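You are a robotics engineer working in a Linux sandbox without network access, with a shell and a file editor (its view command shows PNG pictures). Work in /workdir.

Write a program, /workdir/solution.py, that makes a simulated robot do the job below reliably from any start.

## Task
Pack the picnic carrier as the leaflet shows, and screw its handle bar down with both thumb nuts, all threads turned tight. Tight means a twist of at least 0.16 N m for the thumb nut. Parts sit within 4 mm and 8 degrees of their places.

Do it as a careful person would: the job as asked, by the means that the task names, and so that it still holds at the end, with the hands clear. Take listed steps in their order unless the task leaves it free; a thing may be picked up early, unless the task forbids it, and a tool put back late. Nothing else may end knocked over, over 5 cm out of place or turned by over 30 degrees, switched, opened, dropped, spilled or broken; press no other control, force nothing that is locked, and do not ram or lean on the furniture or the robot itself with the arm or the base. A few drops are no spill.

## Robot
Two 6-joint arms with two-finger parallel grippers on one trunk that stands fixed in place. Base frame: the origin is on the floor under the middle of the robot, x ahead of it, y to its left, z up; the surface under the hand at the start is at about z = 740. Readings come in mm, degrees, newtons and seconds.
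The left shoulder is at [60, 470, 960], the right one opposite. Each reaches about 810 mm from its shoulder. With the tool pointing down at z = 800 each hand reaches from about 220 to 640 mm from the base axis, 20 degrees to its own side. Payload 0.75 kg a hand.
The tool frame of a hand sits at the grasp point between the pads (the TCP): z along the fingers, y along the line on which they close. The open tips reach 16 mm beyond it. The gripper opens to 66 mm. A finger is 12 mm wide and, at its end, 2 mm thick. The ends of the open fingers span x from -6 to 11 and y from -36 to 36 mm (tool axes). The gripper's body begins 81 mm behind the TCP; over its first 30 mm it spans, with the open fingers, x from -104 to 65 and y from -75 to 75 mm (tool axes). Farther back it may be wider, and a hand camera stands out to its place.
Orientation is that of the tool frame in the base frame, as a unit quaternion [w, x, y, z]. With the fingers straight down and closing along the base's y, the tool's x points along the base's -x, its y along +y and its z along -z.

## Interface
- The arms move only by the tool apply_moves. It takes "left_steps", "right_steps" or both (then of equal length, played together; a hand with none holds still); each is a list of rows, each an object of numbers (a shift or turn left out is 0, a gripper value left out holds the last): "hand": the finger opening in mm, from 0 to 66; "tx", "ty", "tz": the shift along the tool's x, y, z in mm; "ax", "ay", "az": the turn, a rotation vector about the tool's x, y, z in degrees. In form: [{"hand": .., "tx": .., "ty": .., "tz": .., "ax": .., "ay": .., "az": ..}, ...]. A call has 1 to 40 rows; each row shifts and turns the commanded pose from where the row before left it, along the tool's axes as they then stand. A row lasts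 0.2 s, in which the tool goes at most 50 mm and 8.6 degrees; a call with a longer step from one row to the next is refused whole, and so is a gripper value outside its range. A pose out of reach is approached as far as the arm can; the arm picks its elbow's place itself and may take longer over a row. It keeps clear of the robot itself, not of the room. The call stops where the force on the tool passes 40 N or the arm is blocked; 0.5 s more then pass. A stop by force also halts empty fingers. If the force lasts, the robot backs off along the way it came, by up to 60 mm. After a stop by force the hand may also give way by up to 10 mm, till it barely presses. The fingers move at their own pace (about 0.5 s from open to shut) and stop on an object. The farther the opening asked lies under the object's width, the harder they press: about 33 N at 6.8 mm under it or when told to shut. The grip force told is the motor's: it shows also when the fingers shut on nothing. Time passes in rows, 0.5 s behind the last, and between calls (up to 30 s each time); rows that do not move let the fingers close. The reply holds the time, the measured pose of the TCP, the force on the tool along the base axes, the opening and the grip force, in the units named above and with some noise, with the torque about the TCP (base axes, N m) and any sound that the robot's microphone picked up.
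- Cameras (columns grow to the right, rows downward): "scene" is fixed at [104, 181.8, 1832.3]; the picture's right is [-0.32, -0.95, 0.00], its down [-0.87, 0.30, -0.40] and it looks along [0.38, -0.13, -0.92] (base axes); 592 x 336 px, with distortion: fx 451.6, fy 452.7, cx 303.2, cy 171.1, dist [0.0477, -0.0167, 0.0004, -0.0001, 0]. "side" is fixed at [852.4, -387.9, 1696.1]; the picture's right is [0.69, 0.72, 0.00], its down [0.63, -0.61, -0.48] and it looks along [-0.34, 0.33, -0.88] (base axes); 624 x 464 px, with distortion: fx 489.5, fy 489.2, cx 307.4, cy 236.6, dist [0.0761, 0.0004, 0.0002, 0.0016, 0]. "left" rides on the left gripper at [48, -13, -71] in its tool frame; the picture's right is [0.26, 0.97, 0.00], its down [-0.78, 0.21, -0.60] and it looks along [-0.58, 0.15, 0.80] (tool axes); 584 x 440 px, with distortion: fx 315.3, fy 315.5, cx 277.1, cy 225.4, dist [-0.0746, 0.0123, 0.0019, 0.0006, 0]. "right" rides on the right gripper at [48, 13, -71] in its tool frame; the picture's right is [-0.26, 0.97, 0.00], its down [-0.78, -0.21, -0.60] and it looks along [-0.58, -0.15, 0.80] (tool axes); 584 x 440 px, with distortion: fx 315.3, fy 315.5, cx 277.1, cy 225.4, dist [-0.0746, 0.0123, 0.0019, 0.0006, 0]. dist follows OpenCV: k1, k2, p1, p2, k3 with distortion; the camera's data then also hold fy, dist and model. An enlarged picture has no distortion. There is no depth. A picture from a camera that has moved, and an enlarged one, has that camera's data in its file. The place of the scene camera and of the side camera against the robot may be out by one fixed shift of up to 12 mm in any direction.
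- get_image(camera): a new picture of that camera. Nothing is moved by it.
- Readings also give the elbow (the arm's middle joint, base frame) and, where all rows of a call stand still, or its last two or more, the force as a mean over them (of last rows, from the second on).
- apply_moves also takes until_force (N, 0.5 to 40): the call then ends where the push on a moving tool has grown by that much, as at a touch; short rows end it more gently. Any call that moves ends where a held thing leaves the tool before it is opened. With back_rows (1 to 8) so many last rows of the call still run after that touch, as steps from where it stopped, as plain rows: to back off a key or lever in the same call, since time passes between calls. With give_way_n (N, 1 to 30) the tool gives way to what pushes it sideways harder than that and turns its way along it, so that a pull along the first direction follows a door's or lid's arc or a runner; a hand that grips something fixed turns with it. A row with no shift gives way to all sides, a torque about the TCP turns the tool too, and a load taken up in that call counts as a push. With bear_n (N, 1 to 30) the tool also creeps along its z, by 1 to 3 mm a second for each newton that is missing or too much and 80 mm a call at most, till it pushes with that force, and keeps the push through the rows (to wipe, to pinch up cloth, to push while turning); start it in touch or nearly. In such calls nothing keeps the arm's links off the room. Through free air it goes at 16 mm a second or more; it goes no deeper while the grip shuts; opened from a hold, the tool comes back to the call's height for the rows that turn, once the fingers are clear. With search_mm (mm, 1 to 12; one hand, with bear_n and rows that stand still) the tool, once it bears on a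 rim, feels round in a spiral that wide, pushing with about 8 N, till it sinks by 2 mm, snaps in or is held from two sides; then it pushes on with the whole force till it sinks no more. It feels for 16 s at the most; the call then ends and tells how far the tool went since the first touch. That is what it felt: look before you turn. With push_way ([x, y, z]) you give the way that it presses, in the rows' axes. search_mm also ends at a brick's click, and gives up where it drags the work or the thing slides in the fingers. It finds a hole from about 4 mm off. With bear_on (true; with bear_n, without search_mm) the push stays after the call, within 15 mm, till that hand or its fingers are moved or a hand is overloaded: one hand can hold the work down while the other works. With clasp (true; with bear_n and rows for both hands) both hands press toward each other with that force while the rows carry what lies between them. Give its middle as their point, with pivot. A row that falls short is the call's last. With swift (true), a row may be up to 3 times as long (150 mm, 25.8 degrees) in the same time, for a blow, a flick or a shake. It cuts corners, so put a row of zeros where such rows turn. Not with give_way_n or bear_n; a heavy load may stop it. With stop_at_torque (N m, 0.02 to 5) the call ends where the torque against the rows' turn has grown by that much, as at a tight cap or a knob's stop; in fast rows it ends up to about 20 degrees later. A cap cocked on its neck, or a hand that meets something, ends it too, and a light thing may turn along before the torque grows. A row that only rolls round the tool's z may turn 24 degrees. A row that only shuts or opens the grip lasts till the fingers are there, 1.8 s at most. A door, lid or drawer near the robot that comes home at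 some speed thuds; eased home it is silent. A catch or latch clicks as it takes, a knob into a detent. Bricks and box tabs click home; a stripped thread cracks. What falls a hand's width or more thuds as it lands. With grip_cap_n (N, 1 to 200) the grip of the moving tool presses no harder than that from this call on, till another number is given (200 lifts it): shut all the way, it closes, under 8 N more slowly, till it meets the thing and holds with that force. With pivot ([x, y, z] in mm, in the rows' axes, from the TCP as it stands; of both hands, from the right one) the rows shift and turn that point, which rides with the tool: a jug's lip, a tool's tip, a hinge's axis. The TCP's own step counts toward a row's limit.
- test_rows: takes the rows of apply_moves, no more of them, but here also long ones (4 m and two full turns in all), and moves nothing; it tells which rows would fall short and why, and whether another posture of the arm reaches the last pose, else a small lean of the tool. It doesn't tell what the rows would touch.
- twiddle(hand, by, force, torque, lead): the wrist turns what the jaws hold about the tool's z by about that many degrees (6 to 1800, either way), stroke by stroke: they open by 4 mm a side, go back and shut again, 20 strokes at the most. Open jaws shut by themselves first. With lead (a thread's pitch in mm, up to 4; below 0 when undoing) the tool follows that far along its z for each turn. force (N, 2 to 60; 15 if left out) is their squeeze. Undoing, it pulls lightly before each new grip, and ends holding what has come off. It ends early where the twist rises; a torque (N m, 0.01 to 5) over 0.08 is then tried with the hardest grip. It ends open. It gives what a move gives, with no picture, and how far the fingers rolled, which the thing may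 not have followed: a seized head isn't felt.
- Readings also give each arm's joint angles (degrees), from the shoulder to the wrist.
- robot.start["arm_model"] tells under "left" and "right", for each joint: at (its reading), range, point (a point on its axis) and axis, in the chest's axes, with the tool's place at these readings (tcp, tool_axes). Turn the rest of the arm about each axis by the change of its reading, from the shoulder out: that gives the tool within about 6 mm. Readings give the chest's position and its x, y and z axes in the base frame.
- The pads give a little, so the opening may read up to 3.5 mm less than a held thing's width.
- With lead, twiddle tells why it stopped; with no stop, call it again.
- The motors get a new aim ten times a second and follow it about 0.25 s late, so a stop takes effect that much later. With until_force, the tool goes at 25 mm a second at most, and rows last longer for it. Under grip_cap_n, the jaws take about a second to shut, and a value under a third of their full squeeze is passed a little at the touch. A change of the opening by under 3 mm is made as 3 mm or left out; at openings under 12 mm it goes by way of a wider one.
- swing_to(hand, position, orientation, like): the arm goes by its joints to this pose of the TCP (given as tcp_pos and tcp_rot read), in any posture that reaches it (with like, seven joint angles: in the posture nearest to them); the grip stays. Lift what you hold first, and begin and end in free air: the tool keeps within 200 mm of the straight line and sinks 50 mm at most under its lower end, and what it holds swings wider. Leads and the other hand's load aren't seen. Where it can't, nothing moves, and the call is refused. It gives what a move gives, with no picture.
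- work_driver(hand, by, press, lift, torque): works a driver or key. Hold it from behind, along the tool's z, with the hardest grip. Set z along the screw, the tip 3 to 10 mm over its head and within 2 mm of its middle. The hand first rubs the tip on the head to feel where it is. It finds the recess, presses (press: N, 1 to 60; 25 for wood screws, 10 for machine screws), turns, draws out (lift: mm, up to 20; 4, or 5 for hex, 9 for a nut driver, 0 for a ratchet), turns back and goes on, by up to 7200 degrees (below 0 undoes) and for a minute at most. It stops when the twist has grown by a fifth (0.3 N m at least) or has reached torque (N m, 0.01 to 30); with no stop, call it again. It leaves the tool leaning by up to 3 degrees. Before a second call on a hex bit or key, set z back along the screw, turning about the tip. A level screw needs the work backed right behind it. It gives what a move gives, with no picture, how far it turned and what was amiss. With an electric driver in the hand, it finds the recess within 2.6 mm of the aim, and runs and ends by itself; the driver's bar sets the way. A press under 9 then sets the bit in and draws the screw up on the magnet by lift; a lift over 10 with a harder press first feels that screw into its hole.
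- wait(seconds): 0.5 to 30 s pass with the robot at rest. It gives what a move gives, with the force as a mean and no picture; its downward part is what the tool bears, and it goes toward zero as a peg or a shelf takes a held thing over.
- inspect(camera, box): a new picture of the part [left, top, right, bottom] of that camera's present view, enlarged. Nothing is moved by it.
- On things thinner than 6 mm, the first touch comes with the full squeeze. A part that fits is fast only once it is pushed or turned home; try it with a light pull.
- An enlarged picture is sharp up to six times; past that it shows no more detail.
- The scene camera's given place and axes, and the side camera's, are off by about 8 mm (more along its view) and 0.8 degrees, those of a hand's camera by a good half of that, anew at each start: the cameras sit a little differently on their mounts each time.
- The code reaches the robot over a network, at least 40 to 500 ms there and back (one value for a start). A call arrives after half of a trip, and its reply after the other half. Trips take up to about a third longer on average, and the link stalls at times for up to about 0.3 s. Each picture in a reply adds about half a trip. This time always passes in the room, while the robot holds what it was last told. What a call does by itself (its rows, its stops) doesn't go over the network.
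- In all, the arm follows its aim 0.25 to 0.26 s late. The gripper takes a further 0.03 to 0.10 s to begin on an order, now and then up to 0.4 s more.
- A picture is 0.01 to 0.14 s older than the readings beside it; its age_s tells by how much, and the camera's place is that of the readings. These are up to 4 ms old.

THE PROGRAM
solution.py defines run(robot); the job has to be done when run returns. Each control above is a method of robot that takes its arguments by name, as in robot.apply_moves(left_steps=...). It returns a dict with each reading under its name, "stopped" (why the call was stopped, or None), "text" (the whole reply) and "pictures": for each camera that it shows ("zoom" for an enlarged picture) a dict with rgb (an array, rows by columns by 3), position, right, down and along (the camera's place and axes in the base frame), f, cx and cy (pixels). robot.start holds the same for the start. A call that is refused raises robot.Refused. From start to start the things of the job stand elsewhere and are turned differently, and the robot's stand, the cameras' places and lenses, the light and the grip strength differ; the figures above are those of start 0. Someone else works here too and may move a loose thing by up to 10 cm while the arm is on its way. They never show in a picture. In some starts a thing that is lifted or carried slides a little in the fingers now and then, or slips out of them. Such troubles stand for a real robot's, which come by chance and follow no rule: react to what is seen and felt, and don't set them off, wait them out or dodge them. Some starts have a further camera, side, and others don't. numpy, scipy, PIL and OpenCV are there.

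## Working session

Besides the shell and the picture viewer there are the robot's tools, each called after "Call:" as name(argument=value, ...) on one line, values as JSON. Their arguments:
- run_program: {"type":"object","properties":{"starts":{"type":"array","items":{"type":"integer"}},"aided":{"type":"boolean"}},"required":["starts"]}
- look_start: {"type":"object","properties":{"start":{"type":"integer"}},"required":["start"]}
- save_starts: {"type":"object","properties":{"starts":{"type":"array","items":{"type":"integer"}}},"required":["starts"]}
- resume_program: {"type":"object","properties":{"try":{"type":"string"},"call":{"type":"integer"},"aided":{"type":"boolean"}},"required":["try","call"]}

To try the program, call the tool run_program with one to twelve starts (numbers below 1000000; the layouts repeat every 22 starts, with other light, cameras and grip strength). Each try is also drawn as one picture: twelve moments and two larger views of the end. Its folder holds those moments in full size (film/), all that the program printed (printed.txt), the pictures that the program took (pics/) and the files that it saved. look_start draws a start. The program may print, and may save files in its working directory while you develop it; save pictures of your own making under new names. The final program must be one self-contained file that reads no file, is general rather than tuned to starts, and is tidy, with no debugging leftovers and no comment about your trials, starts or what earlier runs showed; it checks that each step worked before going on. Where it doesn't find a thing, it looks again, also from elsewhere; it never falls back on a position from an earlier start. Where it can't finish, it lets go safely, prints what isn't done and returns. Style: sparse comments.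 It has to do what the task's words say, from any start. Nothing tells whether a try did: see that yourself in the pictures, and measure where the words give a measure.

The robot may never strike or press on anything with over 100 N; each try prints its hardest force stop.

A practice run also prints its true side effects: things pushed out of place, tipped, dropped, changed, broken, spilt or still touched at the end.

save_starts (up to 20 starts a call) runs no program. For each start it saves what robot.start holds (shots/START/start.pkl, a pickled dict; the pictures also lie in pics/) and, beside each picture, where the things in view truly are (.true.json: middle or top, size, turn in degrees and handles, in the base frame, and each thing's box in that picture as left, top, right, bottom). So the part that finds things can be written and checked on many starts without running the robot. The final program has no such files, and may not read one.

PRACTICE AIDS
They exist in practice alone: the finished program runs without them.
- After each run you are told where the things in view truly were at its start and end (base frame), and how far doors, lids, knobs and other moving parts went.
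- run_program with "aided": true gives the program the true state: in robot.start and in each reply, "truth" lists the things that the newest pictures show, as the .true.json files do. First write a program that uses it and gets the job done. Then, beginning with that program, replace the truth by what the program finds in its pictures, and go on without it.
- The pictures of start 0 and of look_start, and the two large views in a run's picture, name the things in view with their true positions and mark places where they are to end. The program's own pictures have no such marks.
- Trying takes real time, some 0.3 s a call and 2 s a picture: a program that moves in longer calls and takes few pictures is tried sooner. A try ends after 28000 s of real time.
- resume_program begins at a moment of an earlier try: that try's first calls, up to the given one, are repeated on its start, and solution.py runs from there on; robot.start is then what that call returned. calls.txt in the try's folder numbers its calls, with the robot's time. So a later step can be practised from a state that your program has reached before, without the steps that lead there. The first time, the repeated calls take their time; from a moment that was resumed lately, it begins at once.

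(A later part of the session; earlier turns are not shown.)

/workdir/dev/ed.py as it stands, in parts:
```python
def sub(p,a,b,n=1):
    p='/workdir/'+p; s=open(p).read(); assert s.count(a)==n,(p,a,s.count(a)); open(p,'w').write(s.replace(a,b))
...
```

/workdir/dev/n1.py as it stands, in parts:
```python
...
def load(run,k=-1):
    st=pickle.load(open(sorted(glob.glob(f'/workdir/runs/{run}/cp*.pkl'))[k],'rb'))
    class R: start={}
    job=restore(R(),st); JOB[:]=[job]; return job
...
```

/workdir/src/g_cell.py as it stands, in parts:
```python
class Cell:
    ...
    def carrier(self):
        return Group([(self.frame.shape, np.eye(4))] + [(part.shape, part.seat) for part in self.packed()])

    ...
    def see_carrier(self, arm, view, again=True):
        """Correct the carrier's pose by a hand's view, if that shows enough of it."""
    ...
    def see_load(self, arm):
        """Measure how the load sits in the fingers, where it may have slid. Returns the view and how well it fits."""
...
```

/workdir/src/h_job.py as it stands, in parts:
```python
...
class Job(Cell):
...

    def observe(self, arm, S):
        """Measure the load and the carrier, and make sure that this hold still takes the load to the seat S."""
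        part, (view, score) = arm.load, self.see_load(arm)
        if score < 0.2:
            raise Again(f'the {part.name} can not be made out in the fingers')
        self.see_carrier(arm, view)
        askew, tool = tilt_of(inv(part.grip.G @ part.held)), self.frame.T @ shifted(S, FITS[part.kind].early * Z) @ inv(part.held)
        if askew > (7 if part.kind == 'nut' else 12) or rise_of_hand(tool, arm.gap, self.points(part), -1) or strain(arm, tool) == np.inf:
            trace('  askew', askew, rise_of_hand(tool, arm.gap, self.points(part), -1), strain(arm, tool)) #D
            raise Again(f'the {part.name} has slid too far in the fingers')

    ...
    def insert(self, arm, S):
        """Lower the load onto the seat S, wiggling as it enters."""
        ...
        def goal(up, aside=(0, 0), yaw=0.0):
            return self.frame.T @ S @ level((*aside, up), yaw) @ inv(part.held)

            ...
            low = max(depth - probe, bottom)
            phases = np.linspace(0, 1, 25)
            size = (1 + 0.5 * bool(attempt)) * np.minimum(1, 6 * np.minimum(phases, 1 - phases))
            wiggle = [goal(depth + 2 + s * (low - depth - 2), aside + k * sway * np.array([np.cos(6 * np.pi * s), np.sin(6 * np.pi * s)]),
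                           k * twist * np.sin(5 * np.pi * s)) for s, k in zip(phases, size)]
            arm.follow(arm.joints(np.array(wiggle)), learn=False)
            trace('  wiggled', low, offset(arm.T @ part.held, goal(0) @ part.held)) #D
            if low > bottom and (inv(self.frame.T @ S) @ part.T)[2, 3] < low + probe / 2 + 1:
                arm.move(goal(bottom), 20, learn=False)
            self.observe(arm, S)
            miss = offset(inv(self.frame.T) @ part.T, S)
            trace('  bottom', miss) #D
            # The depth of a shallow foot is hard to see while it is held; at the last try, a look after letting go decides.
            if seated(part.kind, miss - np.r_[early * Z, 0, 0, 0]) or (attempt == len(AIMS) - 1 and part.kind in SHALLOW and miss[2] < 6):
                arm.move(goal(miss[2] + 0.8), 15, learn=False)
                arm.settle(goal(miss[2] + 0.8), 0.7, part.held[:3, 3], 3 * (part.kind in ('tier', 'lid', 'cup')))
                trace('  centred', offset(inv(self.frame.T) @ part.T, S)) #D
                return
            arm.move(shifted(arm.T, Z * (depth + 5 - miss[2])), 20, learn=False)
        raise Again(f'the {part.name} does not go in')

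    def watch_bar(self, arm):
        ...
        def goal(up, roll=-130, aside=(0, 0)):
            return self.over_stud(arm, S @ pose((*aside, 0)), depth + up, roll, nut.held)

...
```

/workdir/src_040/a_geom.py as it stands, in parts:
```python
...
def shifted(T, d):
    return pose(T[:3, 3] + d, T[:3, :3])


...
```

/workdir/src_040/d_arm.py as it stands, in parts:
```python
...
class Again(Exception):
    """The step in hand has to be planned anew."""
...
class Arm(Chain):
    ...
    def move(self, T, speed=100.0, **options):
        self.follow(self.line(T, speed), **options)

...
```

```bash
cd /workdir && cat dev/ed.py && cat dev/rep.sh && python3 - <<'E'
import sys; sys.path.insert(0,'dev')
from ed import *
p='src/h_job.py'
sub(p,'''    def observe(self, arm, S):
        """Measure the load and the carrier, and make sure that this hold still takes the load to the seat S."""
        part, (view, score) = arm.load, self.see_load(arm)
        if score < 0.2:
            raise Again(f'the {part.name} can not be made out in the fingers')
        self.see_carrier(arm, view)
        askew,''','''    def observe(self, arm, S=None):
        """Measure the load and the carrier. Given a seat, make sure that this hold still takes the load there."""
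        view, score = self.see_load(arm)
        if score < 0.2:
            raise Again(f'the {arm.load.name} can not be made out in the fingers')
        self.see_carrier(arm, view)
        if S is not None:
            self.check_hold(arm, S)

    def check_hold(self, arm, S):
        part = arm.load
        askew,''')
sub(p,'''                arm.move(goal(bottom), 20, learn=False)
            self.observe(arm, S)''','''                arm.move(goal(bottom), 20, learn=False)
            self.observe(arm)''')
sub(p,'''            arm.move(shifted(arm.T, Z * (depth + 5 - miss[2])), 20, learn=False)
''','''            arm.move(shifted(arm.T, Z * (depth + 5 - miss[2])), 20, learn=False)
            self.check_hold(arm, S)
''')
E
./build.sh dev && cat dev/main.py
```

```text
def sub(p,a,b,n=1):
    p='/workdir/'+p; s=open(p).read(); assert s.count(a)==n,(p,a,s.count(a)); open(p,'w').write(s.replace(a,b))
def cut(p,a,z,b):
    """replace from the start of a up to (not including) z"""
    p='/workdir/'+p; s=open(p).read(); assert s.count(a)==1,(p,a,s.count(a)); i=s.index(a); j=s.index(z,i+1) if z else len(s); open(p,'w').write(s[:i]+b+s[j:])
#!/bin/sh
# usage: rep.sh 038
for r in /workdir/runs/$1*; do echo "#### $(basename $r)"; awk '/DROP|slipped from/{f=1} /RESULT|=====|fetch|clear/{f=0} f||/AGAIN|Trouble|Error|STOP/' $r/trace.txt | grep -v "searched\|register\|carrier\|  held\|aligned\|wiggled\|bottom\|centred\|  near\|  down\|File\|\^\^\|^    \|calib\|took\|was dropped\|leads\| search \| spot \|DROP" | uniq | sed 's/np.float32//;s/\(\.[0-9][0-9]\)[0-9]*/\1/g' | cut -c1-${2:-150}; done


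import pickle, time, traceback, base64, zlib
np.set_printoptions(precision=2, suppress=True, linewidth=200)
RESUMED = False
OUT = functools.lru_cache(None)(lambda: open('trace.txt', 'w'))
LOG, NSHOT, T0 = [], [0], time.time()
class Rec:
    def __init__(s, robot): s.r = robot; s.start = robot.start; s.Refused = robot.Refused; LOG.append(('start', {}, {k: v for k, v in robot.start.items() if k != 'pictures'}))
    def __getattr__(s, name):
        def f(**k):
            r = getattr(s.r, name)(**k)
            LOG.append((name, k, {**r, 'pictures': {c: {**p, 'rgb': p['rgb'].shape} for c, p in r.get('pictures', {}).items()}})); return r
        return f
def overlay(view, items, k=1):
    im = cv2.resize(view.rgb[..., ::-1].clip(0, 255).astype(np.uint8), None, fx=k, fy=k, interpolation=cv2.INTER_CUBIC)
    for n, (shape, T) in enumerate(items):
        for u in view.pixels(put(T, view.outline(shape, T)[0])):
            cv2.circle(im, tuple(((u + .5) * k * 16 - 8).astype(int)), 8, [(255, 255, 0), (255, 0, 255), (0, 255, 0)][n % 3], -1, cv2.LINE_AA, 4)
    return im
def trace(*a, show=None, view=None, items=(), quiet=False):
    n = len(LOG) - 1 + BASE_CALL
    print(n, *[f'{x:.2f}' if isinstance(x, (float, np.floating)) else x for x in a], file=OUT(), flush=True)
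    if show: keep(n, show, view, items); NSHOT[0] += 1; cv2.imwrite(f'o{n:04d}_{NSHOT[0] % 10}{show}.jpg', overlay(view, items), [1, 88])
SHOTS, JOB = [], []
def name_of(shape):
    if isinstance(shape, Group): return [(name_of(s), T) for s, T in shape.members]
    return next((k for k, v in SHAPES.items() if v is shape), None) or ('hand' if shape.solids is HAND else 'forearm' if shape.solids[0] is FOREARM else float(2 * (shape.solids[0].corners[:, 1].min() + 0.1)))
def keep(n, show, view, items):
    d = {k: v for k, v in view.__dict__.items() if k not in ('rgb', 'bodies')}
    d['jpg'] = cv2.imencode('.jpg', view.rgb.clip(0, 255).astype(np.uint8), [1, 96, cv2.IMWRITE_JPEG_SAMPLING_FACTOR, cv2.IMWRITE_JPEG_SAMPLING_FACTOR_444])[1]
    SHOTS.append(dict(n=n, show=show, view=d, bodies=[(name_of(s), T, m) for s, T, m in view.bodies], items=[(name_of(s), T) for s, T in items],
                      things=[(t.name, t.T, t.seat, t.held, t.lost) for t in JOB[0].things()]))
def state_of(job):
    return dict(arms=[{k: v for k, v in a.__dict__.items() if k not in ('robot', 'both', 'load')} for a in job.arms],
        things=[{k: v for k, v in t.__dict__.items() if k in ('T', 'seat', 'lost', 'not_at', 'tight', 'shaken')} for t in [job.frame, job.leaflet] + job.parts],
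        cams={k: v.T for k, v in job.cameras.items()}, desk=job.desk, x=job.calibration.x, places=job.calibration.places,
        mounts=[job.calibration.mounts[a] for a in job.arms], sights=[(job.arms.index(s[0]), *s[1:]) for s in job.calibration.sights],
        pics={k: {**p, 'rgb': p['rgb'].shape} for k, p in job.robot.start['pictures'].items()}, call=len(LOG) - 1 + BASE_CALL,
        start={k: job.robot.start[k] for k in ('arm_model', 'chest position')})
def checkpoint(job, tag):
    print('=====', len(LOG) - 1 + BASE_CALL, tag, f'real {time.time() - T0:.0f}', file=OUT(), flush=True)
    pickle.dump(state_of(job), open(f'cp{len(LOG) - 1 + BASE_CALL:04d}.pkl', 'wb'))
def restore(robot, st):
    last = dict(robot.start)
    robot.start = {**last, **st['start'], 'pictures': {k: {**p, 'rgb': np.zeros(p['rgb'], np.uint8)} for k, p in st['pics'].items()}}
    for a in st['arms']:
        s = a['side']
        for k, v in ((s + '_tcp_rot', [1, 0, 0, 0]), (s + '_tcp_pos', [0, 0, 0]), (s + '_finger_gap', 0), (s + '_wrist_torque', [0, 0, 0]), (s + '_joint angles', [])): robot.start.setdefault(k, v)
    job = Job(robot)
    for a, d in zip(job.arms, st['arms']): a.__dict__.update(d)
    for t, d in zip([job.frame, job.leaflet] + job.parts, st['things']): t.__dict__.update(d)
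    for k, T in st['cams'].items(): job.cameras[k].T = T
    job.desk = st.get('desk', DESK)
    c = job.calibration; c.x, c.places, c.mounts = st['x'], st['places'], dict(zip(job.arms, st['mounts']))
    c.sights = [(job.arms[s[0]], *s[1:]) for s in st['sights']]
    return job
BASE_CALL = 0
def resume(self):
    if len(self.calibration.places) < 2 and not self.packed():
        self.place_frame()
    self.finish()
def run(robot):
    global RESUMED, BASE_CALL
    robot = Rec(robot)
    try:
        if 'STATE' in globals():
            st = pickle.loads(zlib.decompress(base64.b64decode(STATE))); job = restore(robot, st); RESUMED = True; BASE_CALL = st['call']
        else: job = Job(robot)
        JOB.append(job); (resume if RESUMED else Job.work)(job); print('FINISHED', f'real {time.time() - T0:.0f}')
    except Exception as e: traceback.print_exc(file=OUT()); OUT().flush(); print(repr(e)); job.withdraw()
    finally:
        import resource; print('RSS', resource.getrusage(0).ru_maxrss // 1024, 'calls', len(LOG), 'time', next(r['time'] for _, _, r in LOG[::-1] if 'time' in r))
        pickle.dump(LOG, open('log.pkl', 'wb')); pickle.dump(SHOTS, open('shots.pkl', 'wb'))
        print('END', job.undone())
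```

Call:
run_program(starts=[46,52,53,54,55,56,57,58,59,60,61,62], aided=true)

```text
start 46: the program ran to its end; ended at 1393 s after 777 calls; force stops 0; side effects: none; picture: runs/042_start46/film.png
truly, at the start (base frame, mm): carrier frame middle [558.0, -47.0, 836.0], turned -75.0 degrees; green tier middle [567.0, 411.0, 763.0], turned -151.0 degrees; white tier middle [347.0, 415.0, 763.0], turned -121.0 degrees; pink tier middle [578.0, 245.0, 763.0], turned -117.0 degrees; cross divider middle [339.0, -55.0, 755.0], turned 126.0 degrees; tier lid middle [340.0, 123.0, 754.0], turned 149.0 degrees; sake flask middle [362.0, -381.0, 798.0], turned -117.0 degrees; sake cup middle [553.0, -357.0, 754.0], turned -96.0 degrees; sake flask middle [556.0, -270.0, 798.0], turned 98.0 degrees; sake cup middle [739.0, -293.0, 754.0], turned -169.0 degrees; spice shaker middle [291.0, -349.0, 780.0], turned 46.0 degrees; handle bar middle [440.0, -533.0, 765.0], turned -152.0 degrees; thumb nut middle [359.0, -216.0, 748.0], turned 91.0 degrees; thumb nut middle [410.0, -166.0, 748.0], turned -168.0 degrees
truly, at the end (base frame, mm): carrier frame middle [391.0, -110.0, 836.0], turned -31.0 degrees; green tier middle [351.0, -86.0, 778.0], turned 60.0 degrees; white tier middle [350.0, -86.0, 820.0], turned 59.0 degrees; pink tier middle [351.0, -86.0, 862.0], turned 150.0 degrees; cross divider middle [351.0, -86.0, 778.0], turned 60.0 degrees; tier lid middle [351.0, -85.0, 895.0], turned 60.0 degrees; sake flask middle [414.0, -163.0, 812.0], turned -73.0 degrees; sake cup middle [416.0, -162.0, 864.0], turned -111.0 degrees; sake flask middle [448.0, -106.0, 812.0], turned 113.0 degrees; sake cup middle [447.0, -107.0, 864.0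], turned -92.0 degrees; spice shaker middle [470.0, -157.0, 794.0], turned -29.0 degrees; handle bar middle [392.0, -110.0, 938.0], turned 150.0 degrees; thumb nut middle [288.0, -50.0, 931.0], turned 161.0 degrees; thumb nut middle [493.0, -171.0, 931.0], turned -92.0 degrees
FINISHED real 1051
RSS 493 calls 778 time 1393.3
END []

start 52: the program ran to its end; ended at 1552 s after 860 calls; force stops 0; side effects: none; picture: runs/042_start52/film.png
truly, at the start (base frame, mm): carrier frame middle [446.0, 41.0, 836.0], turned 89.0 degrees; green tier middle [667.0, 529.0, 763.0], turned -108.0 degrees; white tier middle [450.0, 500.0, 763.0], turned -103.0 degrees; pink tier middle [579.0, 289.0, 763.0], turned 146.0 degrees; cross divider middle [323.0, -161.0, 755.0], turned 80.0 degrees; tier lid middle [362.0, 341.0, 754.0], turned -76.0 degrees; sake flask middle [725.0, -229.0, 798.0], turned -57.0 degrees; sake cup middle [325.0, 169.0, 754.0], turned 38.0 degrees; sake flask middle [594.0, -213.0, 798.0], turned -74.0 degrees; sake cup middle [474.0, -181.0, 754.0], turned -41.0 degrees; spice shaker middle [560.0, -116.0, 780.0], turned 132.0 degrees; handle bar middle [473.0, -379.0, 765.0], turned 70.0 degrees; thumb nut middle [584.0, -34.0, 748.0], turned 72.0 degrees; thumb nut middle [308.0, -57.0, 748.0], turned 35.0 degrees
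truly, at the end (base frame, mm): carrier frame middle [339.0, -36.0, 836.0], turned 90.0 degrees; green tier middle [340.0, -83.0, 778.0], turned -180.0 degrees; white tier middle [340.0, -83.0, 820.0], turned -180.0 degrees; pink tier middle [340.0, -83.0, 862.0], turned 0.0 degrees; cross divider middle [339.0, -83.0, 778.0], turned 0.0 degrees; tier lid middle [340.0, -83.0, 895.0], turned 180.0 degrees; sake flask middle [306.0, 11.0, 812.0], turned 35.0 degrees; sake cup middle [371.0, 12.0, 864.0], turned -35.0 degrees; sake flask middle [373.0, 11.0, 812.0], turned -29.0 degrees; sake cup middle [305.0, 11.0, 864.0], turned -39.0 degrees; spice shaker middle [339.0, 54.0, 794.0], turned 177.0 degrees; handle bar middle [338.0, -35.0, 938.0], turned 90.0 degrees; thumb nut middle [339.0, -155.0, 931.0], turned -68.0 degrees; thumb nut middle [339.0, 83.0, 931.0], turned -26.0 degrees
FINISHED real 1106
RSS 532 calls 861 time 1552.2
END []

start 53: the program ran to its end; ended at 1755 s after 882 calls; force stops 0; side effects: none; picture: runs/042_start53/film.png
truly, at the start (base frame, mm): carrier frame middle [468.0, 184.0, 836.0], turned -178.0 degrees; green tier middle [661.0, 521.0, 763.0], turned 0.0 degrees; white tier middle [417.0, 502.0, 763.0], turned -137.0 degrees; pink tier middle [612.0, 355.0, 763.0], turned 9.0 degrees; cross divider middle [440.0, -86.0, 755.0], turned -128.0 degrees; tier lid middle [427.0, 333.0, 754.0], turned -87.0 degrees; sake flask middle [353.0, 31.0, 798.0], turned -128.0 degrees; sake cup middle [583.0, -11.0, 754.0], turned 52.0 degrees; sake flask middle [566.0, -168.0, 798.0], turned -95.0 degrees; sake cup middle [384.0, -291.0, 754.0], turned -80.0 degrees; spice shaker middle [487.0, 41.0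, 780.0], turned 90.0 degrees; handle bar middle [576.0, -303.0, 765.0], turned -158.0 degrees; thumb nut middle [636.0, 92.0, 748.0], turned 79.0 degrees; thumb nut middle [629.0, -138.0, 748.0], turned -77.0 degrees
truly, at the end (base frame, mm): carrier frame middle [385.0, -20.0, 836.0], turned -89.0 degrees; green tier middle [384.0, 27.0, 778.0], turned 1.0 degrees; white tier middle [384.0, 27.0, 820.0], turned -179.0 degrees; pink tier middle [385.0, 27.0, 862.0], turned 1.0 degrees; cross divider middle [385.0, 26.0, 778.0], turned 1.0 degrees; tier lid middle [385.0, 27.0, 895.0], turned 1.0 degrees; sake flask middle [353.0, -68.0, 812.0], turned -142.0 degrees; sake cup middle [419.0, -65.0, 864.0], turned -110.0 degrees; sake flask middle [419.0, -66.0, 812.0], turned 26.0 degrees; sake cup middle [354.0, -68.0, 864.0], turned -48.0 degrees; spice shaker middle [387.0, -110.0, 794.0], turned -29.0 degrees; handle bar middle [386.0, -19.0, 938.0], turned -89.0 degrees; thumb nut middle [383.0, 99.0, 931.0], turned -137.0 degrees; thumb nut middle [387.0, -139.0, 931.0], turned 68.0 degrees
FINISHED real 1215
RSS 482 calls 883 time 1754.7
END []

start 54: the program ran to its end; ended at 1796 s after 973 calls; force stops 0; side effects: none; picture: runs/042_start54/film.png
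truly, at the start (base frame, mm): carrier frame middle [431.0, 75.0, 836.0], turned 151.0 degrees; green tier middle [642.0, 474.0, 763.0], turned 104.0 degrees; white tier middle [390.0, 535.0, 763.0], turned -99.0 degrees; pink tier middle [614.0, 319.0, 763.0], turned -72.0 degrees; cross divider middle [516.0, -206.0, 755.0], turned 3.0 degrees; tier lid middle [383.0, 288.0, 754.0], turned -115.0 degrees; sake flask middle [427.0, -415.0, 798.0], turned 8.0 degrees; sake cup middle [397.0, -105.0, 754.0], turned 99.0 degrees; sake flask middle [292.0, -283.0, 798.0], turned -172.0 degrees; sake cup middle [636.0, 160.0, 754.0], turned -125.0 degrees; spice shaker middle [618.0, -105.0, 780.0], turned -149.0 degrees; handle bar middle [477.0, -350.0, 765.0], turned 0.0 degrees; thumb nut middle [616.0, -241.0, 748.0], turned 143.0 degrees; thumb nut middle [321.0, -213.0, 748.0], turned 111.0 degrees
truly, at the end (base frame, mm): carrier frame middle [357.0, -3.0, 836.0], turned -76.0 degrees; green tier middle [346.0, 43.0, 778.0], turned -166.0 degrees; white tier middle [345.0, 42.0, 820.0], turned -76.0 degrees; pink tier middle [345.0, 42.0, 862.0], turned -76.0 degrees; tier lid middle [344.0, 42.0, 895.0], turned -167.0 degrees; sake flask middle [336.0, -56.0, 812.0], turned 157.0 degrees; sake cup middle [335.0, -56.0, 864.0], turned 160.0 degrees; sake flask middle [400.0, -41.0, 812.0], turned 142.0 degrees; sake cup middle [399.0, -42.0, 864.0], turned 174.0 degrees; spice shaker middle [378.0, -92.0, 794.0], turned -129.0 degrees; handle bar middle [356.0, -4.0, 938.0], turned 104.0 degrees; thumb nut middle [385.0, -119.0, 931.0], turned -138.0 degrees; thumb nut middle [329.0, 113.0, 931.0], turned -44.0 degrees
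FINISHED real 1267
RSS 481 calls 974 time 1795.8
END []

start 55: the program ran to its end; ended at 1348 s after 799 calls; force stops 0; side effects: none; picture: runs/042_start55/film.png
truly, at the start (base frame, mm): carrier frame middle [478.0, 9.0, 836.0], turned -92.0 degrees; green tier middle [635.0, 430.0, 763.0], turned 167.0 degrees; white tier middle [464.0, 518.0, 763.0], turned -1.0 degrees; pink tier middle [567.0, 269.0, 763.0], turned -97.0 degrees; cross divider middle [329.0, -73.0, 755.0], turned -10.0 degrees; tier lid middle [363.0, 319.0, 754.0], turned 144.0 degrees; sake flask middle [542.0, -252.0, 798.0], turned -93.0 degrees; sake cup middle [363.0, 106.0, 754.0], turned 4.0 degrees; sake flask middle [649.0, -250.0, 798.0], turned -67.0 degrees; sake cup middle [698.0, -429.0, 754.0], turned -118.0 degrees; spice shaker middle [614.0, -122.0, 780.0], turned 71.0 degrees; handle bar middle [443.0, -356.0, 765.0], turned -22.0 degrees; thumb nut middle [368.0, -171.0, 748.0], turned 162.0 degrees; thumb nut middle [301.0, -234.0, 748.0], turned -177.0 degrees
truly, at the end (base frame, mm): carrier frame middle [340.0, 24.0, 836.0], turned -90.0 degrees; green tier middle [339.0, 70.0, 778.0], turned -90.0 degrees; white tier middle [340.0, 70.0, 820.0], turned -90.0 degrees; pink tier middle [340.0, 70.0, 862.0], turned -90.0 degrees; cross divider middle [339.0, 71.0, 778.0], turned 180.0 degrees; tier lid middle [339.0, 70.0, 895.0], turned 90.0 degrees; sake flask middle [372.0, -23.0, 812.0], turned 72.0 degrees; sake cup middle [306.0, -23.0, 864.0], turned -30.0 degrees; sake flask middle [306.0, -23.0, 812.0], turned 68.0 degrees; sake cup middle [372.0, -23.0, 864.0], turned -13.0 degrees; spice shaker middle [339.0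, -67.0, 794.0], turned -35.0 degrees; handle bar middle [339.0, 23.0, 938.0], turned 90.0 degrees; thumb nut middle [339.0, -95.0, 931.0], turned -47.0 degrees; thumb nut middle [340.0, 143.0, 931.0], turned 69.0 degrees
FINISHED real 1089
RSS 487 calls 800 time 1348.1
END []

start 56: the program ran to its end; ended at 1554 s after 866 calls; force stops 0; side effects: none; picture: runs/042_start56/film.png
truly, at the start (base frame, mm): carrier frame middle [428.0, 207.0, 836.0], turned 2.0 degrees; green tier middle [587.0, 584.0, 763.0], turned 6.0 degrees; white tier middle [374.0, 567.0, 763.0], turned -79.0 degrees; pink tier middle [586.0, 402.0, 763.0], turned -73.0 degrees; cross divider middle [416.0, -99.0, 755.0], turned -106.0 degrees; tier lid middle [388.0, 386.0, 754.0], turned 3.0 degrees; sake flask middle [576.0, -115.0, 798.0], turned -127.0 degrees; sake cup middle [414.0, 15.0, 754.0], turned 151.0 degrees; sake flask middle [296.0, -156.0, 798.0], turned -44.0 degrees; sake cup middle [578.0, -11.0, 754.0], turned 0.0 degrees; spice shaker middle [464.0, 77.0, 780.0], turned -78.0 degrees; handle bar middle [497.0, -313.0, 765.0], turned -175.0 degrees; thumb nut middle [380.0, -241.0, 748.0], turned 6.0 degrees; thumb nut middle [458.0, -219.0, 748.0], turned 77.0 degrees; leaflet middle [809.0, 166.0, 873.0], turned -89.0 degrees
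truly, at the end (base frame, mm): carrier frame middle [341.0, 55.0, 836.0], turned -91.0 degrees; green tier middle [343.0, 102.0, 778.0], turned -1.0 degrees; white tier middle [343.0, 101.0, 820.0], turned 179.0 degrees; pink tier middle [343.0, 101.0, 862.0], turned 179.0 degrees; cross divider middle [344.0, 102.0, 778.0], turned 89.0 degrees; tier lid middle [343.0, 101.0, 895.0], turned -91.0 degrees; sake flask middle [373.0, 8.0, 812.0], turned -126.0 degrees; sake cup middle [373.0, 7.0, 864.0], turned -163.0 degrees; sake flask middle [308.0, 8.0, 812.0], turned -134.0 degrees; sake cup middle [308.0, 9.0, 864.0], turned 19.0 degrees; spice shaker middle [340.0, -35.0, 794.0], turned -49.0 degrees; handle bar middle [342.0, 56.0, 938.0], turned -91.0 degrees; thumb nut middle [339.0, -64.0, 931.0], turned 3.0 degrees; thumb nut middle [344.0, 174.0, 931.0], turned 1.0 degrees
FINISHED real 1230
RSS 538 calls 867 time 1553.5
END []

start 57: the program ran to its end; ended at 401 s after 201 calls; force stops 0; side effects: none; picture: runs/042_start57/film.png
truly, at the start (base frame, mm): carrier frame middle [424.0, 6.0, 836.0], turned 175.0 degrees; green tier middle [629.0, 323.0, 763.0], turned 20.0 degrees; white tier middle [368.0, 376.0, 763.0], turned -53.0 degrees; pink tier middle [586.0, 170.0, 763.0], turned -90.0 degrees; cross divider middle [513.0, -167.0, 755.0], turned 57.0 degrees; tier lid middle [363.0, 205.0, 754.0], turned -126.0 degrees; sake flask middle [638.0, -140.0, 798.0], turned 40.0 degrees; sake cup middle [379.0, -167.0, 754.0], turned 140.0 degrees; sake flask middle [288.0, -214.0, 798.0], turned -35.0 degrees; sake cup middle [669.0, -364.0, 754.0], turned 41.0 degrees; spice shaker middle [349.0, -356.0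, 780.0], turned -8.0 degrees; handle bar middle [481.0, -440.0, 765.0], turned 52.0 degrees; thumb nut middle [293.0, -108.0, 748.0], turned -50.0 degrees; thumb nut middle [395.0, -286.0, 748.0], turned -146.0 degrees
truly, at the end (base frame, mm): carrier frame middle [397.0, 25.0, 836.0], turned -135.0 degrees; green tier middle [430.0, 58.0, 778.0], turned 45.0 degrees; white tier middle [368.0, 376.0, 763.0], turned -53.0 degrees; pink tier middle [586.0, 170.0, 763.0], turned -90.0 degrees; cross divider middle [521.0, -91.0, 755.0], turned 90.0 degrees; tier lid middle [363.0, 205.0, 754.0], turned -126.0 degrees; sake flask middle [638.0, -140.0, 798.0], turned 40.0 degrees; sake cup middle [379.0, -167.0, 754.0], turned 140.0 degrees; sake flask middle [288.0, -214.0, 798.0], turned -35.0 degrees; sake cup middle [669.0, -364.0, 754.0], turned 41.0 degrees; spice shaker middle [349.0, -356.0, 780.0], turned -8.0 degrees; handle bar middle [481.0, -440.0, 765.0], turned 52.0 degrees; thumb nut middle [489.0, 301.0, 748.0], turned -94.0 degrees; thumb nut middle [395.0, -286.0, 748.0], turned -146.0 degrees
error("OpenCV(4.12.0) /io/opencv/modules/imgproc/src/imgwarp.cpp:1713: error: (-215:Assertion failed) dst.cols < SHRT_MAX && dst.rows < SHRT_MAX && src.cols < SHRT_MAX && src.rows < SHRT_MAX in function 'remap'\n")
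RSS 545 calls 202 time 400.9
END ['divider', 'white tier', 'pink tier', 'lid', 'shaker', 'flask', 'flask', 'cup', 'cup', 'bar', 'nut', 'nut']

start 58: the program ran to its end; ended at 1902 s after 924 calls; force stops 0; side effects: none; picture: runs/042_start58/film.png
truly, at the start (base frame, mm): carrier frame middle [488.0, -7.0, 836.0], turned -96.0 degrees; green tier middle [600.0, 402.0, 763.0], turned -63.0 degrees; white tier middle [399.0, 403.0, 763.0], turned 53.0 degrees; pink tier middle [512.0, 232.0, 763.0], turned 142.0 degrees; cross divider middle [318.0, -301.0, 755.0], turned -162.0 degrees; tier lid middle [359.0, 230.0, 754.0], turned 88.0 degrees; sake flask middle [362.0, 29.0, 798.0], turned -21.0 degrees; sake cup middle [516.0, -242.0, 754.0], turned 169.0 degrees; sake flask middle [452.0, -347.0, 798.0], turned 115.0 degrees; sake cup middle [644.0, -122.0, 754.0], turned -157.0 degrees; spice shaker middle [576.0, -373.0, 780.0], turned 172.0 degrees; handle bar middle [474.0, -443.0, 765.0], turned -2.0 degrees; thumb nut middle [659.0, -254.0, 748.0], turned -10.0 degrees; thumb nut middle [292.0, -58.0, 748.0], turned 156.0 degrees
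truly, at the end (base frame, mm): carrier frame middle [393.0, -41.0, 836.0], turned -75.0 degrees; green tier middle [380.0, 4.0, 778.0], turned -75.0 degrees; white tier middle [380.0, 4.0, 820.0], turned -75.0 degrees; pink tier middle [379.0, 3.0, 862.0], turned 105.0 degrees; cross divider middle [380.0, 4.0, 778.0], turned 16.0 degrees; tier lid middle [379.0, 2.0, 895.0], turned 105.0 degrees; sake flask middle [373.0, -96.0, 812.0], turned 129.0 degrees; sake cup middle [437.0, -79.0, 864.0], turned 106.0 degrees; sake flask middle [438.0, -78.0, 812.0], turned 100.0 degrees; sake cup middle [371.0, -97.0, 864.0], turned 35.0 degrees; spice shaker middle [417.0, -130.0, 794.0], turned 163.0 degrees; handle bar middle [392.0, -42.0, 938.0], turned 105.0 degrees; thumb nut middle [361.0, 73.0, 931.0], turned 28.0 degrees; thumb nut middle [424.0, -156.0, 931.0], turned -167.0 degrees
FINISHED real 1305
RSS 497 calls 925 time 1901.7
END []

start 59: the program ran to its end; ended at 1378 s after 754 calls; force stops 0; side effects: none; picture: runs/042_start59/film.png
truly, at the start (base frame, mm): carrier frame middle [352.0, 39.0, 836.0], turned -90.0 degrees; green tier middle [623.0, 435.0, 763.0], turned 158.0 degrees; white tier middle [370.0, 450.0, 763.0], turned -79.0 degrees; pink tier middle [469.0, 261.0, 763.0], turned -106.0 degrees; cross divider middle [367.0, -155.0, 755.0], turned -90.0 degrees; tier lid middle [319.0, 268.0, 754.0], turned -90.0 degrees; sake flask middle [504.0, -82.0, 798.0], turned 88.0 degrees; sake cup middle [510.0, -199.0, 754.0], turned 10.0 degrees; sake flask middle [597.0, 139.0, 798.0], turned 125.0 degrees; sake cup middle [376.0, -267.0, 754.0], turned -105.0 degrees; spice shaker middle [481.0, 118.0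, 780.0], turned 58.0 degrees; handle bar middle [409.0, -443.0, 765.0], turned 47.0 degrees; thumb nut middle [742.0, -277.0, 748.0], turned 45.0 degrees; thumb nut middle [622.0, -386.0, 748.0], turned -4.0 degrees
truly, at the end (base frame, mm): carrier frame middle [346.0, 43.0, 836.0], turned -93.0 degrees; green tier middle [348.0, 90.0, 778.0], turned -93.0 degrees; white tier middle [349.0, 90.0, 820.0], turned 177.0 degrees; pink tier middle [350.0, 90.0, 862.0], turned 177.0 degrees; cross divider middle [349.0, 90.0, 778.0], turned -93.0 degrees; tier lid middle [351.0, 90.0, 895.0], turned -93.0 degrees; sake flask middle [311.0, -3.0, 812.0], turned 11.0 degrees; sake cup middle [312.0, -2.0, 864.0], turned 36.0 degrees; sake flask middle [377.0, -6.0, 812.0], turned -179.0 degrees; sake cup middle [379.0, -6.0, 864.0], turned -47.0 degrees; spice shaker middle [342.0, -47.0, 794.0], turned 115.0 degrees; handle bar middle [346.0, 43.0, 938.0], turned 87.0 degrees; thumb nut middle [340.0, -76.0, 931.0], turned 3.0 degrees; thumb nut middle [351.0, 162.0, 931.0], turned -134.0 degrees
FINISHED real 1074
RSS 483 calls 755 time 1377.8
END []

start 60: the program ran to its end; ended at 1323 s after 708 calls; force stops 0; side effects: none; picture: runs/042_start60/film.png
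truly, at the start (base frame, mm): carrier frame middle [453.0, -17.0, 836.0], turned -89.0 degrees; green tier middle [647.0, 424.0, 763.0], turned -166.0 degrees; white tier middle [452.0, 439.0, 763.0], turned -8.0 degrees; pink tier middle [571.0, 234.0, 763.0], turned -172.0 degrees; cross divider middle [370.0, -318.0, 755.0], turned -84.0 degrees; tier lid middle [278.0, 206.0, 754.0], turned -96.0 degrees; sake flask middle [568.0, 104.0, 798.0], turned 161.0 degrees; sake cup middle [303.0, -200.0, 754.0], turned 85.0 degrees; sake flask middle [341.0, -123.0, 798.0], turned -13.0 degrees; sake cup middle [549.0, -296.0, 754.0], turned -138.0 degrees; spice shaker middle [500.0, -227.0, 780.0], turned 8.0 degrees; handle bar middle [506.0, -487.0, 765.0], turned 110.0 degrees; thumb nut middle [571.0, -78.0, 748.0], turned -151.0 degrees; thumb nut middle [302.0, -58.0, 748.0], turned 135.0 degrees
truly, at the end (base frame, mm): carrier frame middle [343.0, -8.0, 836.0], turned -77.0 degrees; green tier middle [332.0, 38.0, 778.0], turned -77.0 degrees; white tier middle [332.0, 38.0, 820.0], turned 13.0 degrees; pink tier middle [332.0, 38.0, 862.0], turned -167.0 degrees; cross divider middle [332.0, 37.0, 778.0], turned -167.0 degrees; tier lid middle [332.0, 38.0, 895.0], turned -167.0 degrees; sake flask middle [386.0, -46.0, 812.0], turned 129.0 degrees; sake cup middle [321.0, -62.0, 864.0], turned 84.0 degrees; sake cup middle [385.0, -46.0, 864.0], turned -48.0 degrees; spice shaker middle [363.0, -97.0, 794.0], turned -85.0 degrees; handle bar middle [342.0, -7.0, 938.0], turned -77.0 degrees; thumb nut middle [370.0, -124.0, 931.0], turned 176.0 degrees; thumb nut middle [315.0, 108.0, 931.0], turned -98.0 degrees
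FINISHED real 1017
RSS 496 calls 709 time 1322.5
END []

start 61: the program ran to its end; ended at 1393 s after 758 calls; force stops 0; side effects: none; picture: runs/042_start61/film.png
truly, at the start (base frame, mm): carrier frame middle [469.0, 36.0, 836.0], turned -93.0 degrees; green tier middle [579.0, 516.0, 763.0], turned -155.0 degrees; white tier middle [397.0, 502.0, 763.0], turned -68.0 degrees; pink tier middle [563.0, 282.0, 763.0], turned 27.0 degrees; cross divider middle [316.0, 105.0, 755.0], turned 158.0 degrees; tier lid middle [378.0, 254.0, 754.0], turned 92.0 degrees; sake flask middle [680.0, -253.0, 798.0], turned 91.0 degrees; sake cup middle [296.0, -350.0, 754.0], turned 27.0 degrees; sake flask middle [522.0, -212.0, 798.0], turned -168.0 degrees; sake cup middle [329.0, -272.0, 754.0], turned -37.0 degrees; spice shaker middle [595.0, -189.0, 780.0], turned -90.0 degrees; handle bar middle [607.0, -458.0, 765.0], turned -163.0 degrees; thumb nut middle [386.0, -163.0, 748.0], turned 121.0 degrees; thumb nut middle [330.0, -113.0, 748.0], turned -27.0 degrees
truly, at the end (base frame, mm): carrier frame middle [343.0, 0.0, 836.0], turned -92.0 degrees; green tier middle [345.0, 47.0, 778.0], turned -91.0 degrees; white tier middle [345.0, 46.0, 820.0], turned 179.0 degrees; pink tier middle [345.0, 47.0, 862.0], turned -1.0 degrees; cross divider middle [346.0, 46.0, 778.0], turned 88.0 degrees; tier lid middle [345.0, 47.0, 895.0], turned 89.0 degrees; sake flask middle [375.0, -49.0, 812.0], turned 105.0 degrees; sake cup middle [376.0, -48.0, 864.0], turned 100.0 degrees; sake flask middle [309.0, -46.0, 812.0], turned 145.0 degrees; sake cup middle [310.0, -46.0, 864.0], turned -96.0 degrees; spice shaker middle [341.0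, -91.0, 794.0], turned 163.0 degrees; handle bar middle [343.0, -1.0, 938.0], turned -92.0 degrees; thumb nut middle [340.0, -119.0, 931.0], turned 93.0 degrees; thumb nut middle [347.0, 119.0, 931.0], turned -121.0 degrees
FINISHED real 1078
RSS 467 calls 759 time 1392.9
END []

start 62: the program did not end by itself; ended at 86 s after 46 calls; force stops 0; side effects: none; picture: runs/042_start62/film.png
truly, at the start (base frame, mm): carrier frame middle [440.0, 19.0, 836.0], turned 0.0 degrees; green tier middle [710.0, 406.0, 763.0], turned -113.0 degrees; white tier middle [493.0, 476.0, 763.0], turned 91.0 degrees; pink tier middle [579.0, 211.0, 763.0], turned 115.0 degrees; cross divider middle [320.0, -211.0, 755.0], turned 107.0 degrees; tier lid middle [351.0, 276.0, 754.0], turned -60.0 degrees; sake flask middle [643.0, 81.0, 798.0], turned -142.0 degrees; sake cup middle [495.0, -104.0, 754.0], turned -64.0 degrees; sake flask middle [487.0, -200.0, 798.0], turned -159.0 degrees; sake cup middle [628.0, -90.0, 754.0], turned -44.0 degrees; spice shaker middle [631.0, -278.0, 780.0], turned -107.0 degrees; handle bar middle [461.0, -372.0, 765.0], turned -14.0 degrees; thumb nut middle [280.0, -84.0, 748.0], turned 77.0 degrees; thumb nut middle [413.0, -100.0, 748.0], turned 81.0 degrees
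truly, at the end (base frame, mm): carrier frame middle [440.0, 19.0, 836.0], turned 0.0 degrees; green tier middle [710.0, 406.0, 763.0], turned -113.0 degrees; white tier middle [493.0, 476.0, 763.0], turned 91.0 degrees; pink tier middle [579.0, 211.0, 763.0], turned 115.0 degrees; cross divider middle [320.0, -211.0, 755.0], turned 107.0 degrees; tier lid middle [351.0, 276.0, 754.0], turned -60.0 degrees; sake flask middle [643.0, 81.0, 798.0], turned -142.0 degrees; sake cup middle [495.0, -104.0, 754.0], turned -64.0 degrees; sake flask middle [487.0, -200.0, 798.0], turned -159.0 degrees; sake cup middle [628.0, -90.0, 754.0], turned -44.0 degrees; spice shaker middle [631.0, -278.0, 780.0], turned -107.0 degrees; handle bar middle [461.0, -372.0, 765.0], turned -14.0 degrees; thumb nut middle [280.0, -84.0, 748.0], turned 77.0 degrees; thumb nut middle [413.0, -100.0, 748.0], turned 81.0 degrees
```

```bash
cd /workdir && ls runs/042_start62 | head -30; cat runs/042_start62/printed.txt | tail; tail -5 runs/042_start62/trace.txt; tail -5 runs/042_start62/calls.txt; echo; tail -40 runs/042_start57/trace.txt | cut -c1-200
```

```text
calls.txt
film
film.png
o0014_1search.jpg
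o0046_2reg.jpg
pics
printed.txt
solution.py
trace.txt
46 search flask 0.29 [646.43  84.48 740.  ] 0.00
46 search cup 0.47 [632.38 -86.81 740.  ] 0.00
46 search cup 0.44 [ 499.76 -102.09  740.  ] 0.00
46 search nut 0.52 [417.66 -99.07 740.  ] 0.00
46 search nut 0.51 [283.57 -84.6  740.  ] 0.00
42 84.1 s inspect
43 84.5 s inspect
44 84.8 s inspect
45 85.2 s inspect
46 85.6 s inspect

    ~~~~~~~~~~~^^
  File "solution.py", line 2180, in finish
    self.persist(self.proceed)
    ~~~~~~~~~~~~^^^^^^^^^^^^^^
  File "solution.py", line 1771, in persist
    return action(*arguments)
  File "solution.py", line 2171, in proceed
    return self.pack(name, free)
           ~~~~~~~~~^^^^^^^^^^^^
  File "solution.py", line 1962, in pack
    self.insert(arm, S)
    ~~~~~~~~~~~^^^^^^^^
  File "solution.py", line 1996, in insert
    self.observe(arm)
    ~~~~~~~~~~~~^^^^^
  File "solution.py", line 1943, in observe
    self.see_carrier(arm, view)
    ~~~~~~~~~~~~~~~~^^^^^^^^^^^
  File "solution.py", line 1590, in see_carrier
    other = locate(*sight, resting('frame', self.frame.T), 20, doubt * [4, 4, 1, 1, 1, 3], (-4, -2, 0, 2, 4))
  File "solution.py", line 494, in locate
    starts = [s for yaw in yaws for s in slide(view, shape, nudged(T, np.r_[0, 0, 0, Z * yaw]), radius, np.array(axes), tries)]
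                                         ~~~~~^^^^^^^^^^^^^^^^^^^^^^^^^^^^^^^^^^^^^^^^^^^^^^^^^^^^^^^^^^^^^^^^^^^^^^^^^^^^^^^^
  File "solution.py", line 483, in slide
    where, g = view.slopes(uv, n, np.ceil(np.abs(moved).max()) + 1)
               ~~~~~~~~~~~^^^^^^^^^^^^^^^^^^^^^^^^^^^^^^^^^^^^^^^^^
  File "solution.py", line 416, in slopes
    line = sum(self.colours((uv + k * along)[:, None] + s[:, None] * n[:, None]) for k in (-1.5, 0, 1.5)) / 3
           ~~~^^^^^^^^^^^^^^^^^^^^^^^^^^^^^^^^^^^^^^^^^^^^^^^^^^^^^^^^^^^^^^^^^^^^^^^^^^^^^^^^^^^^^^^^^^^
  File "solution.py", line 416, in <genexpr>
    line = sum(self.colours((uv + k * along)[:, None] + s[:, None] * n[:, None]) for k in (-1.5, 0, 1.5)) / 3
               ~~~~~~~~~~~~^^^^^^^^^^^^^^^^^^^^^^^^^^^^^^^^^^^^^^^^^^^^^^^^^^^^^
  File "solution.py", line 390, in colours
    return cv2.remap(self.rgb, uv[..., 0], uv[..., 1], cv2.INTER_LINEAR, borderMode=cv2.BORDER_REPLICATE)
           ~~~~~~~~~^^^^^^^^^^^^^^^^^^^^^^^^^^^^^^^^^^^^^^^^^^^^^^^^^^^^^^^^^^^^^^^^^^^^^^^^^^^^^^^^^^^^^
cv2.error: OpenCV(4.12.0) /io/opencv/modules/imgproc/src/imgwarp.cpp:1713: error: (-215:Assertion failed) dst.cols < SHRT_MAX && dst.rows < SHRT_MAX && src.cols < SHRT_MAX && src.rows < SHRT_MAX in fu

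193   held 0.72 78 [-0.85 -0.1   0.24 -0.28  0.57  0.2 ] gap 2.80
195   down [ 2.01 -1.52 -0.08  0.02 -0.21 -0.15]
200 spot divider 0.71 0.82 [ 1.54 -1.59 -0.06  0.    0.01  0.1 ] 1.00
```

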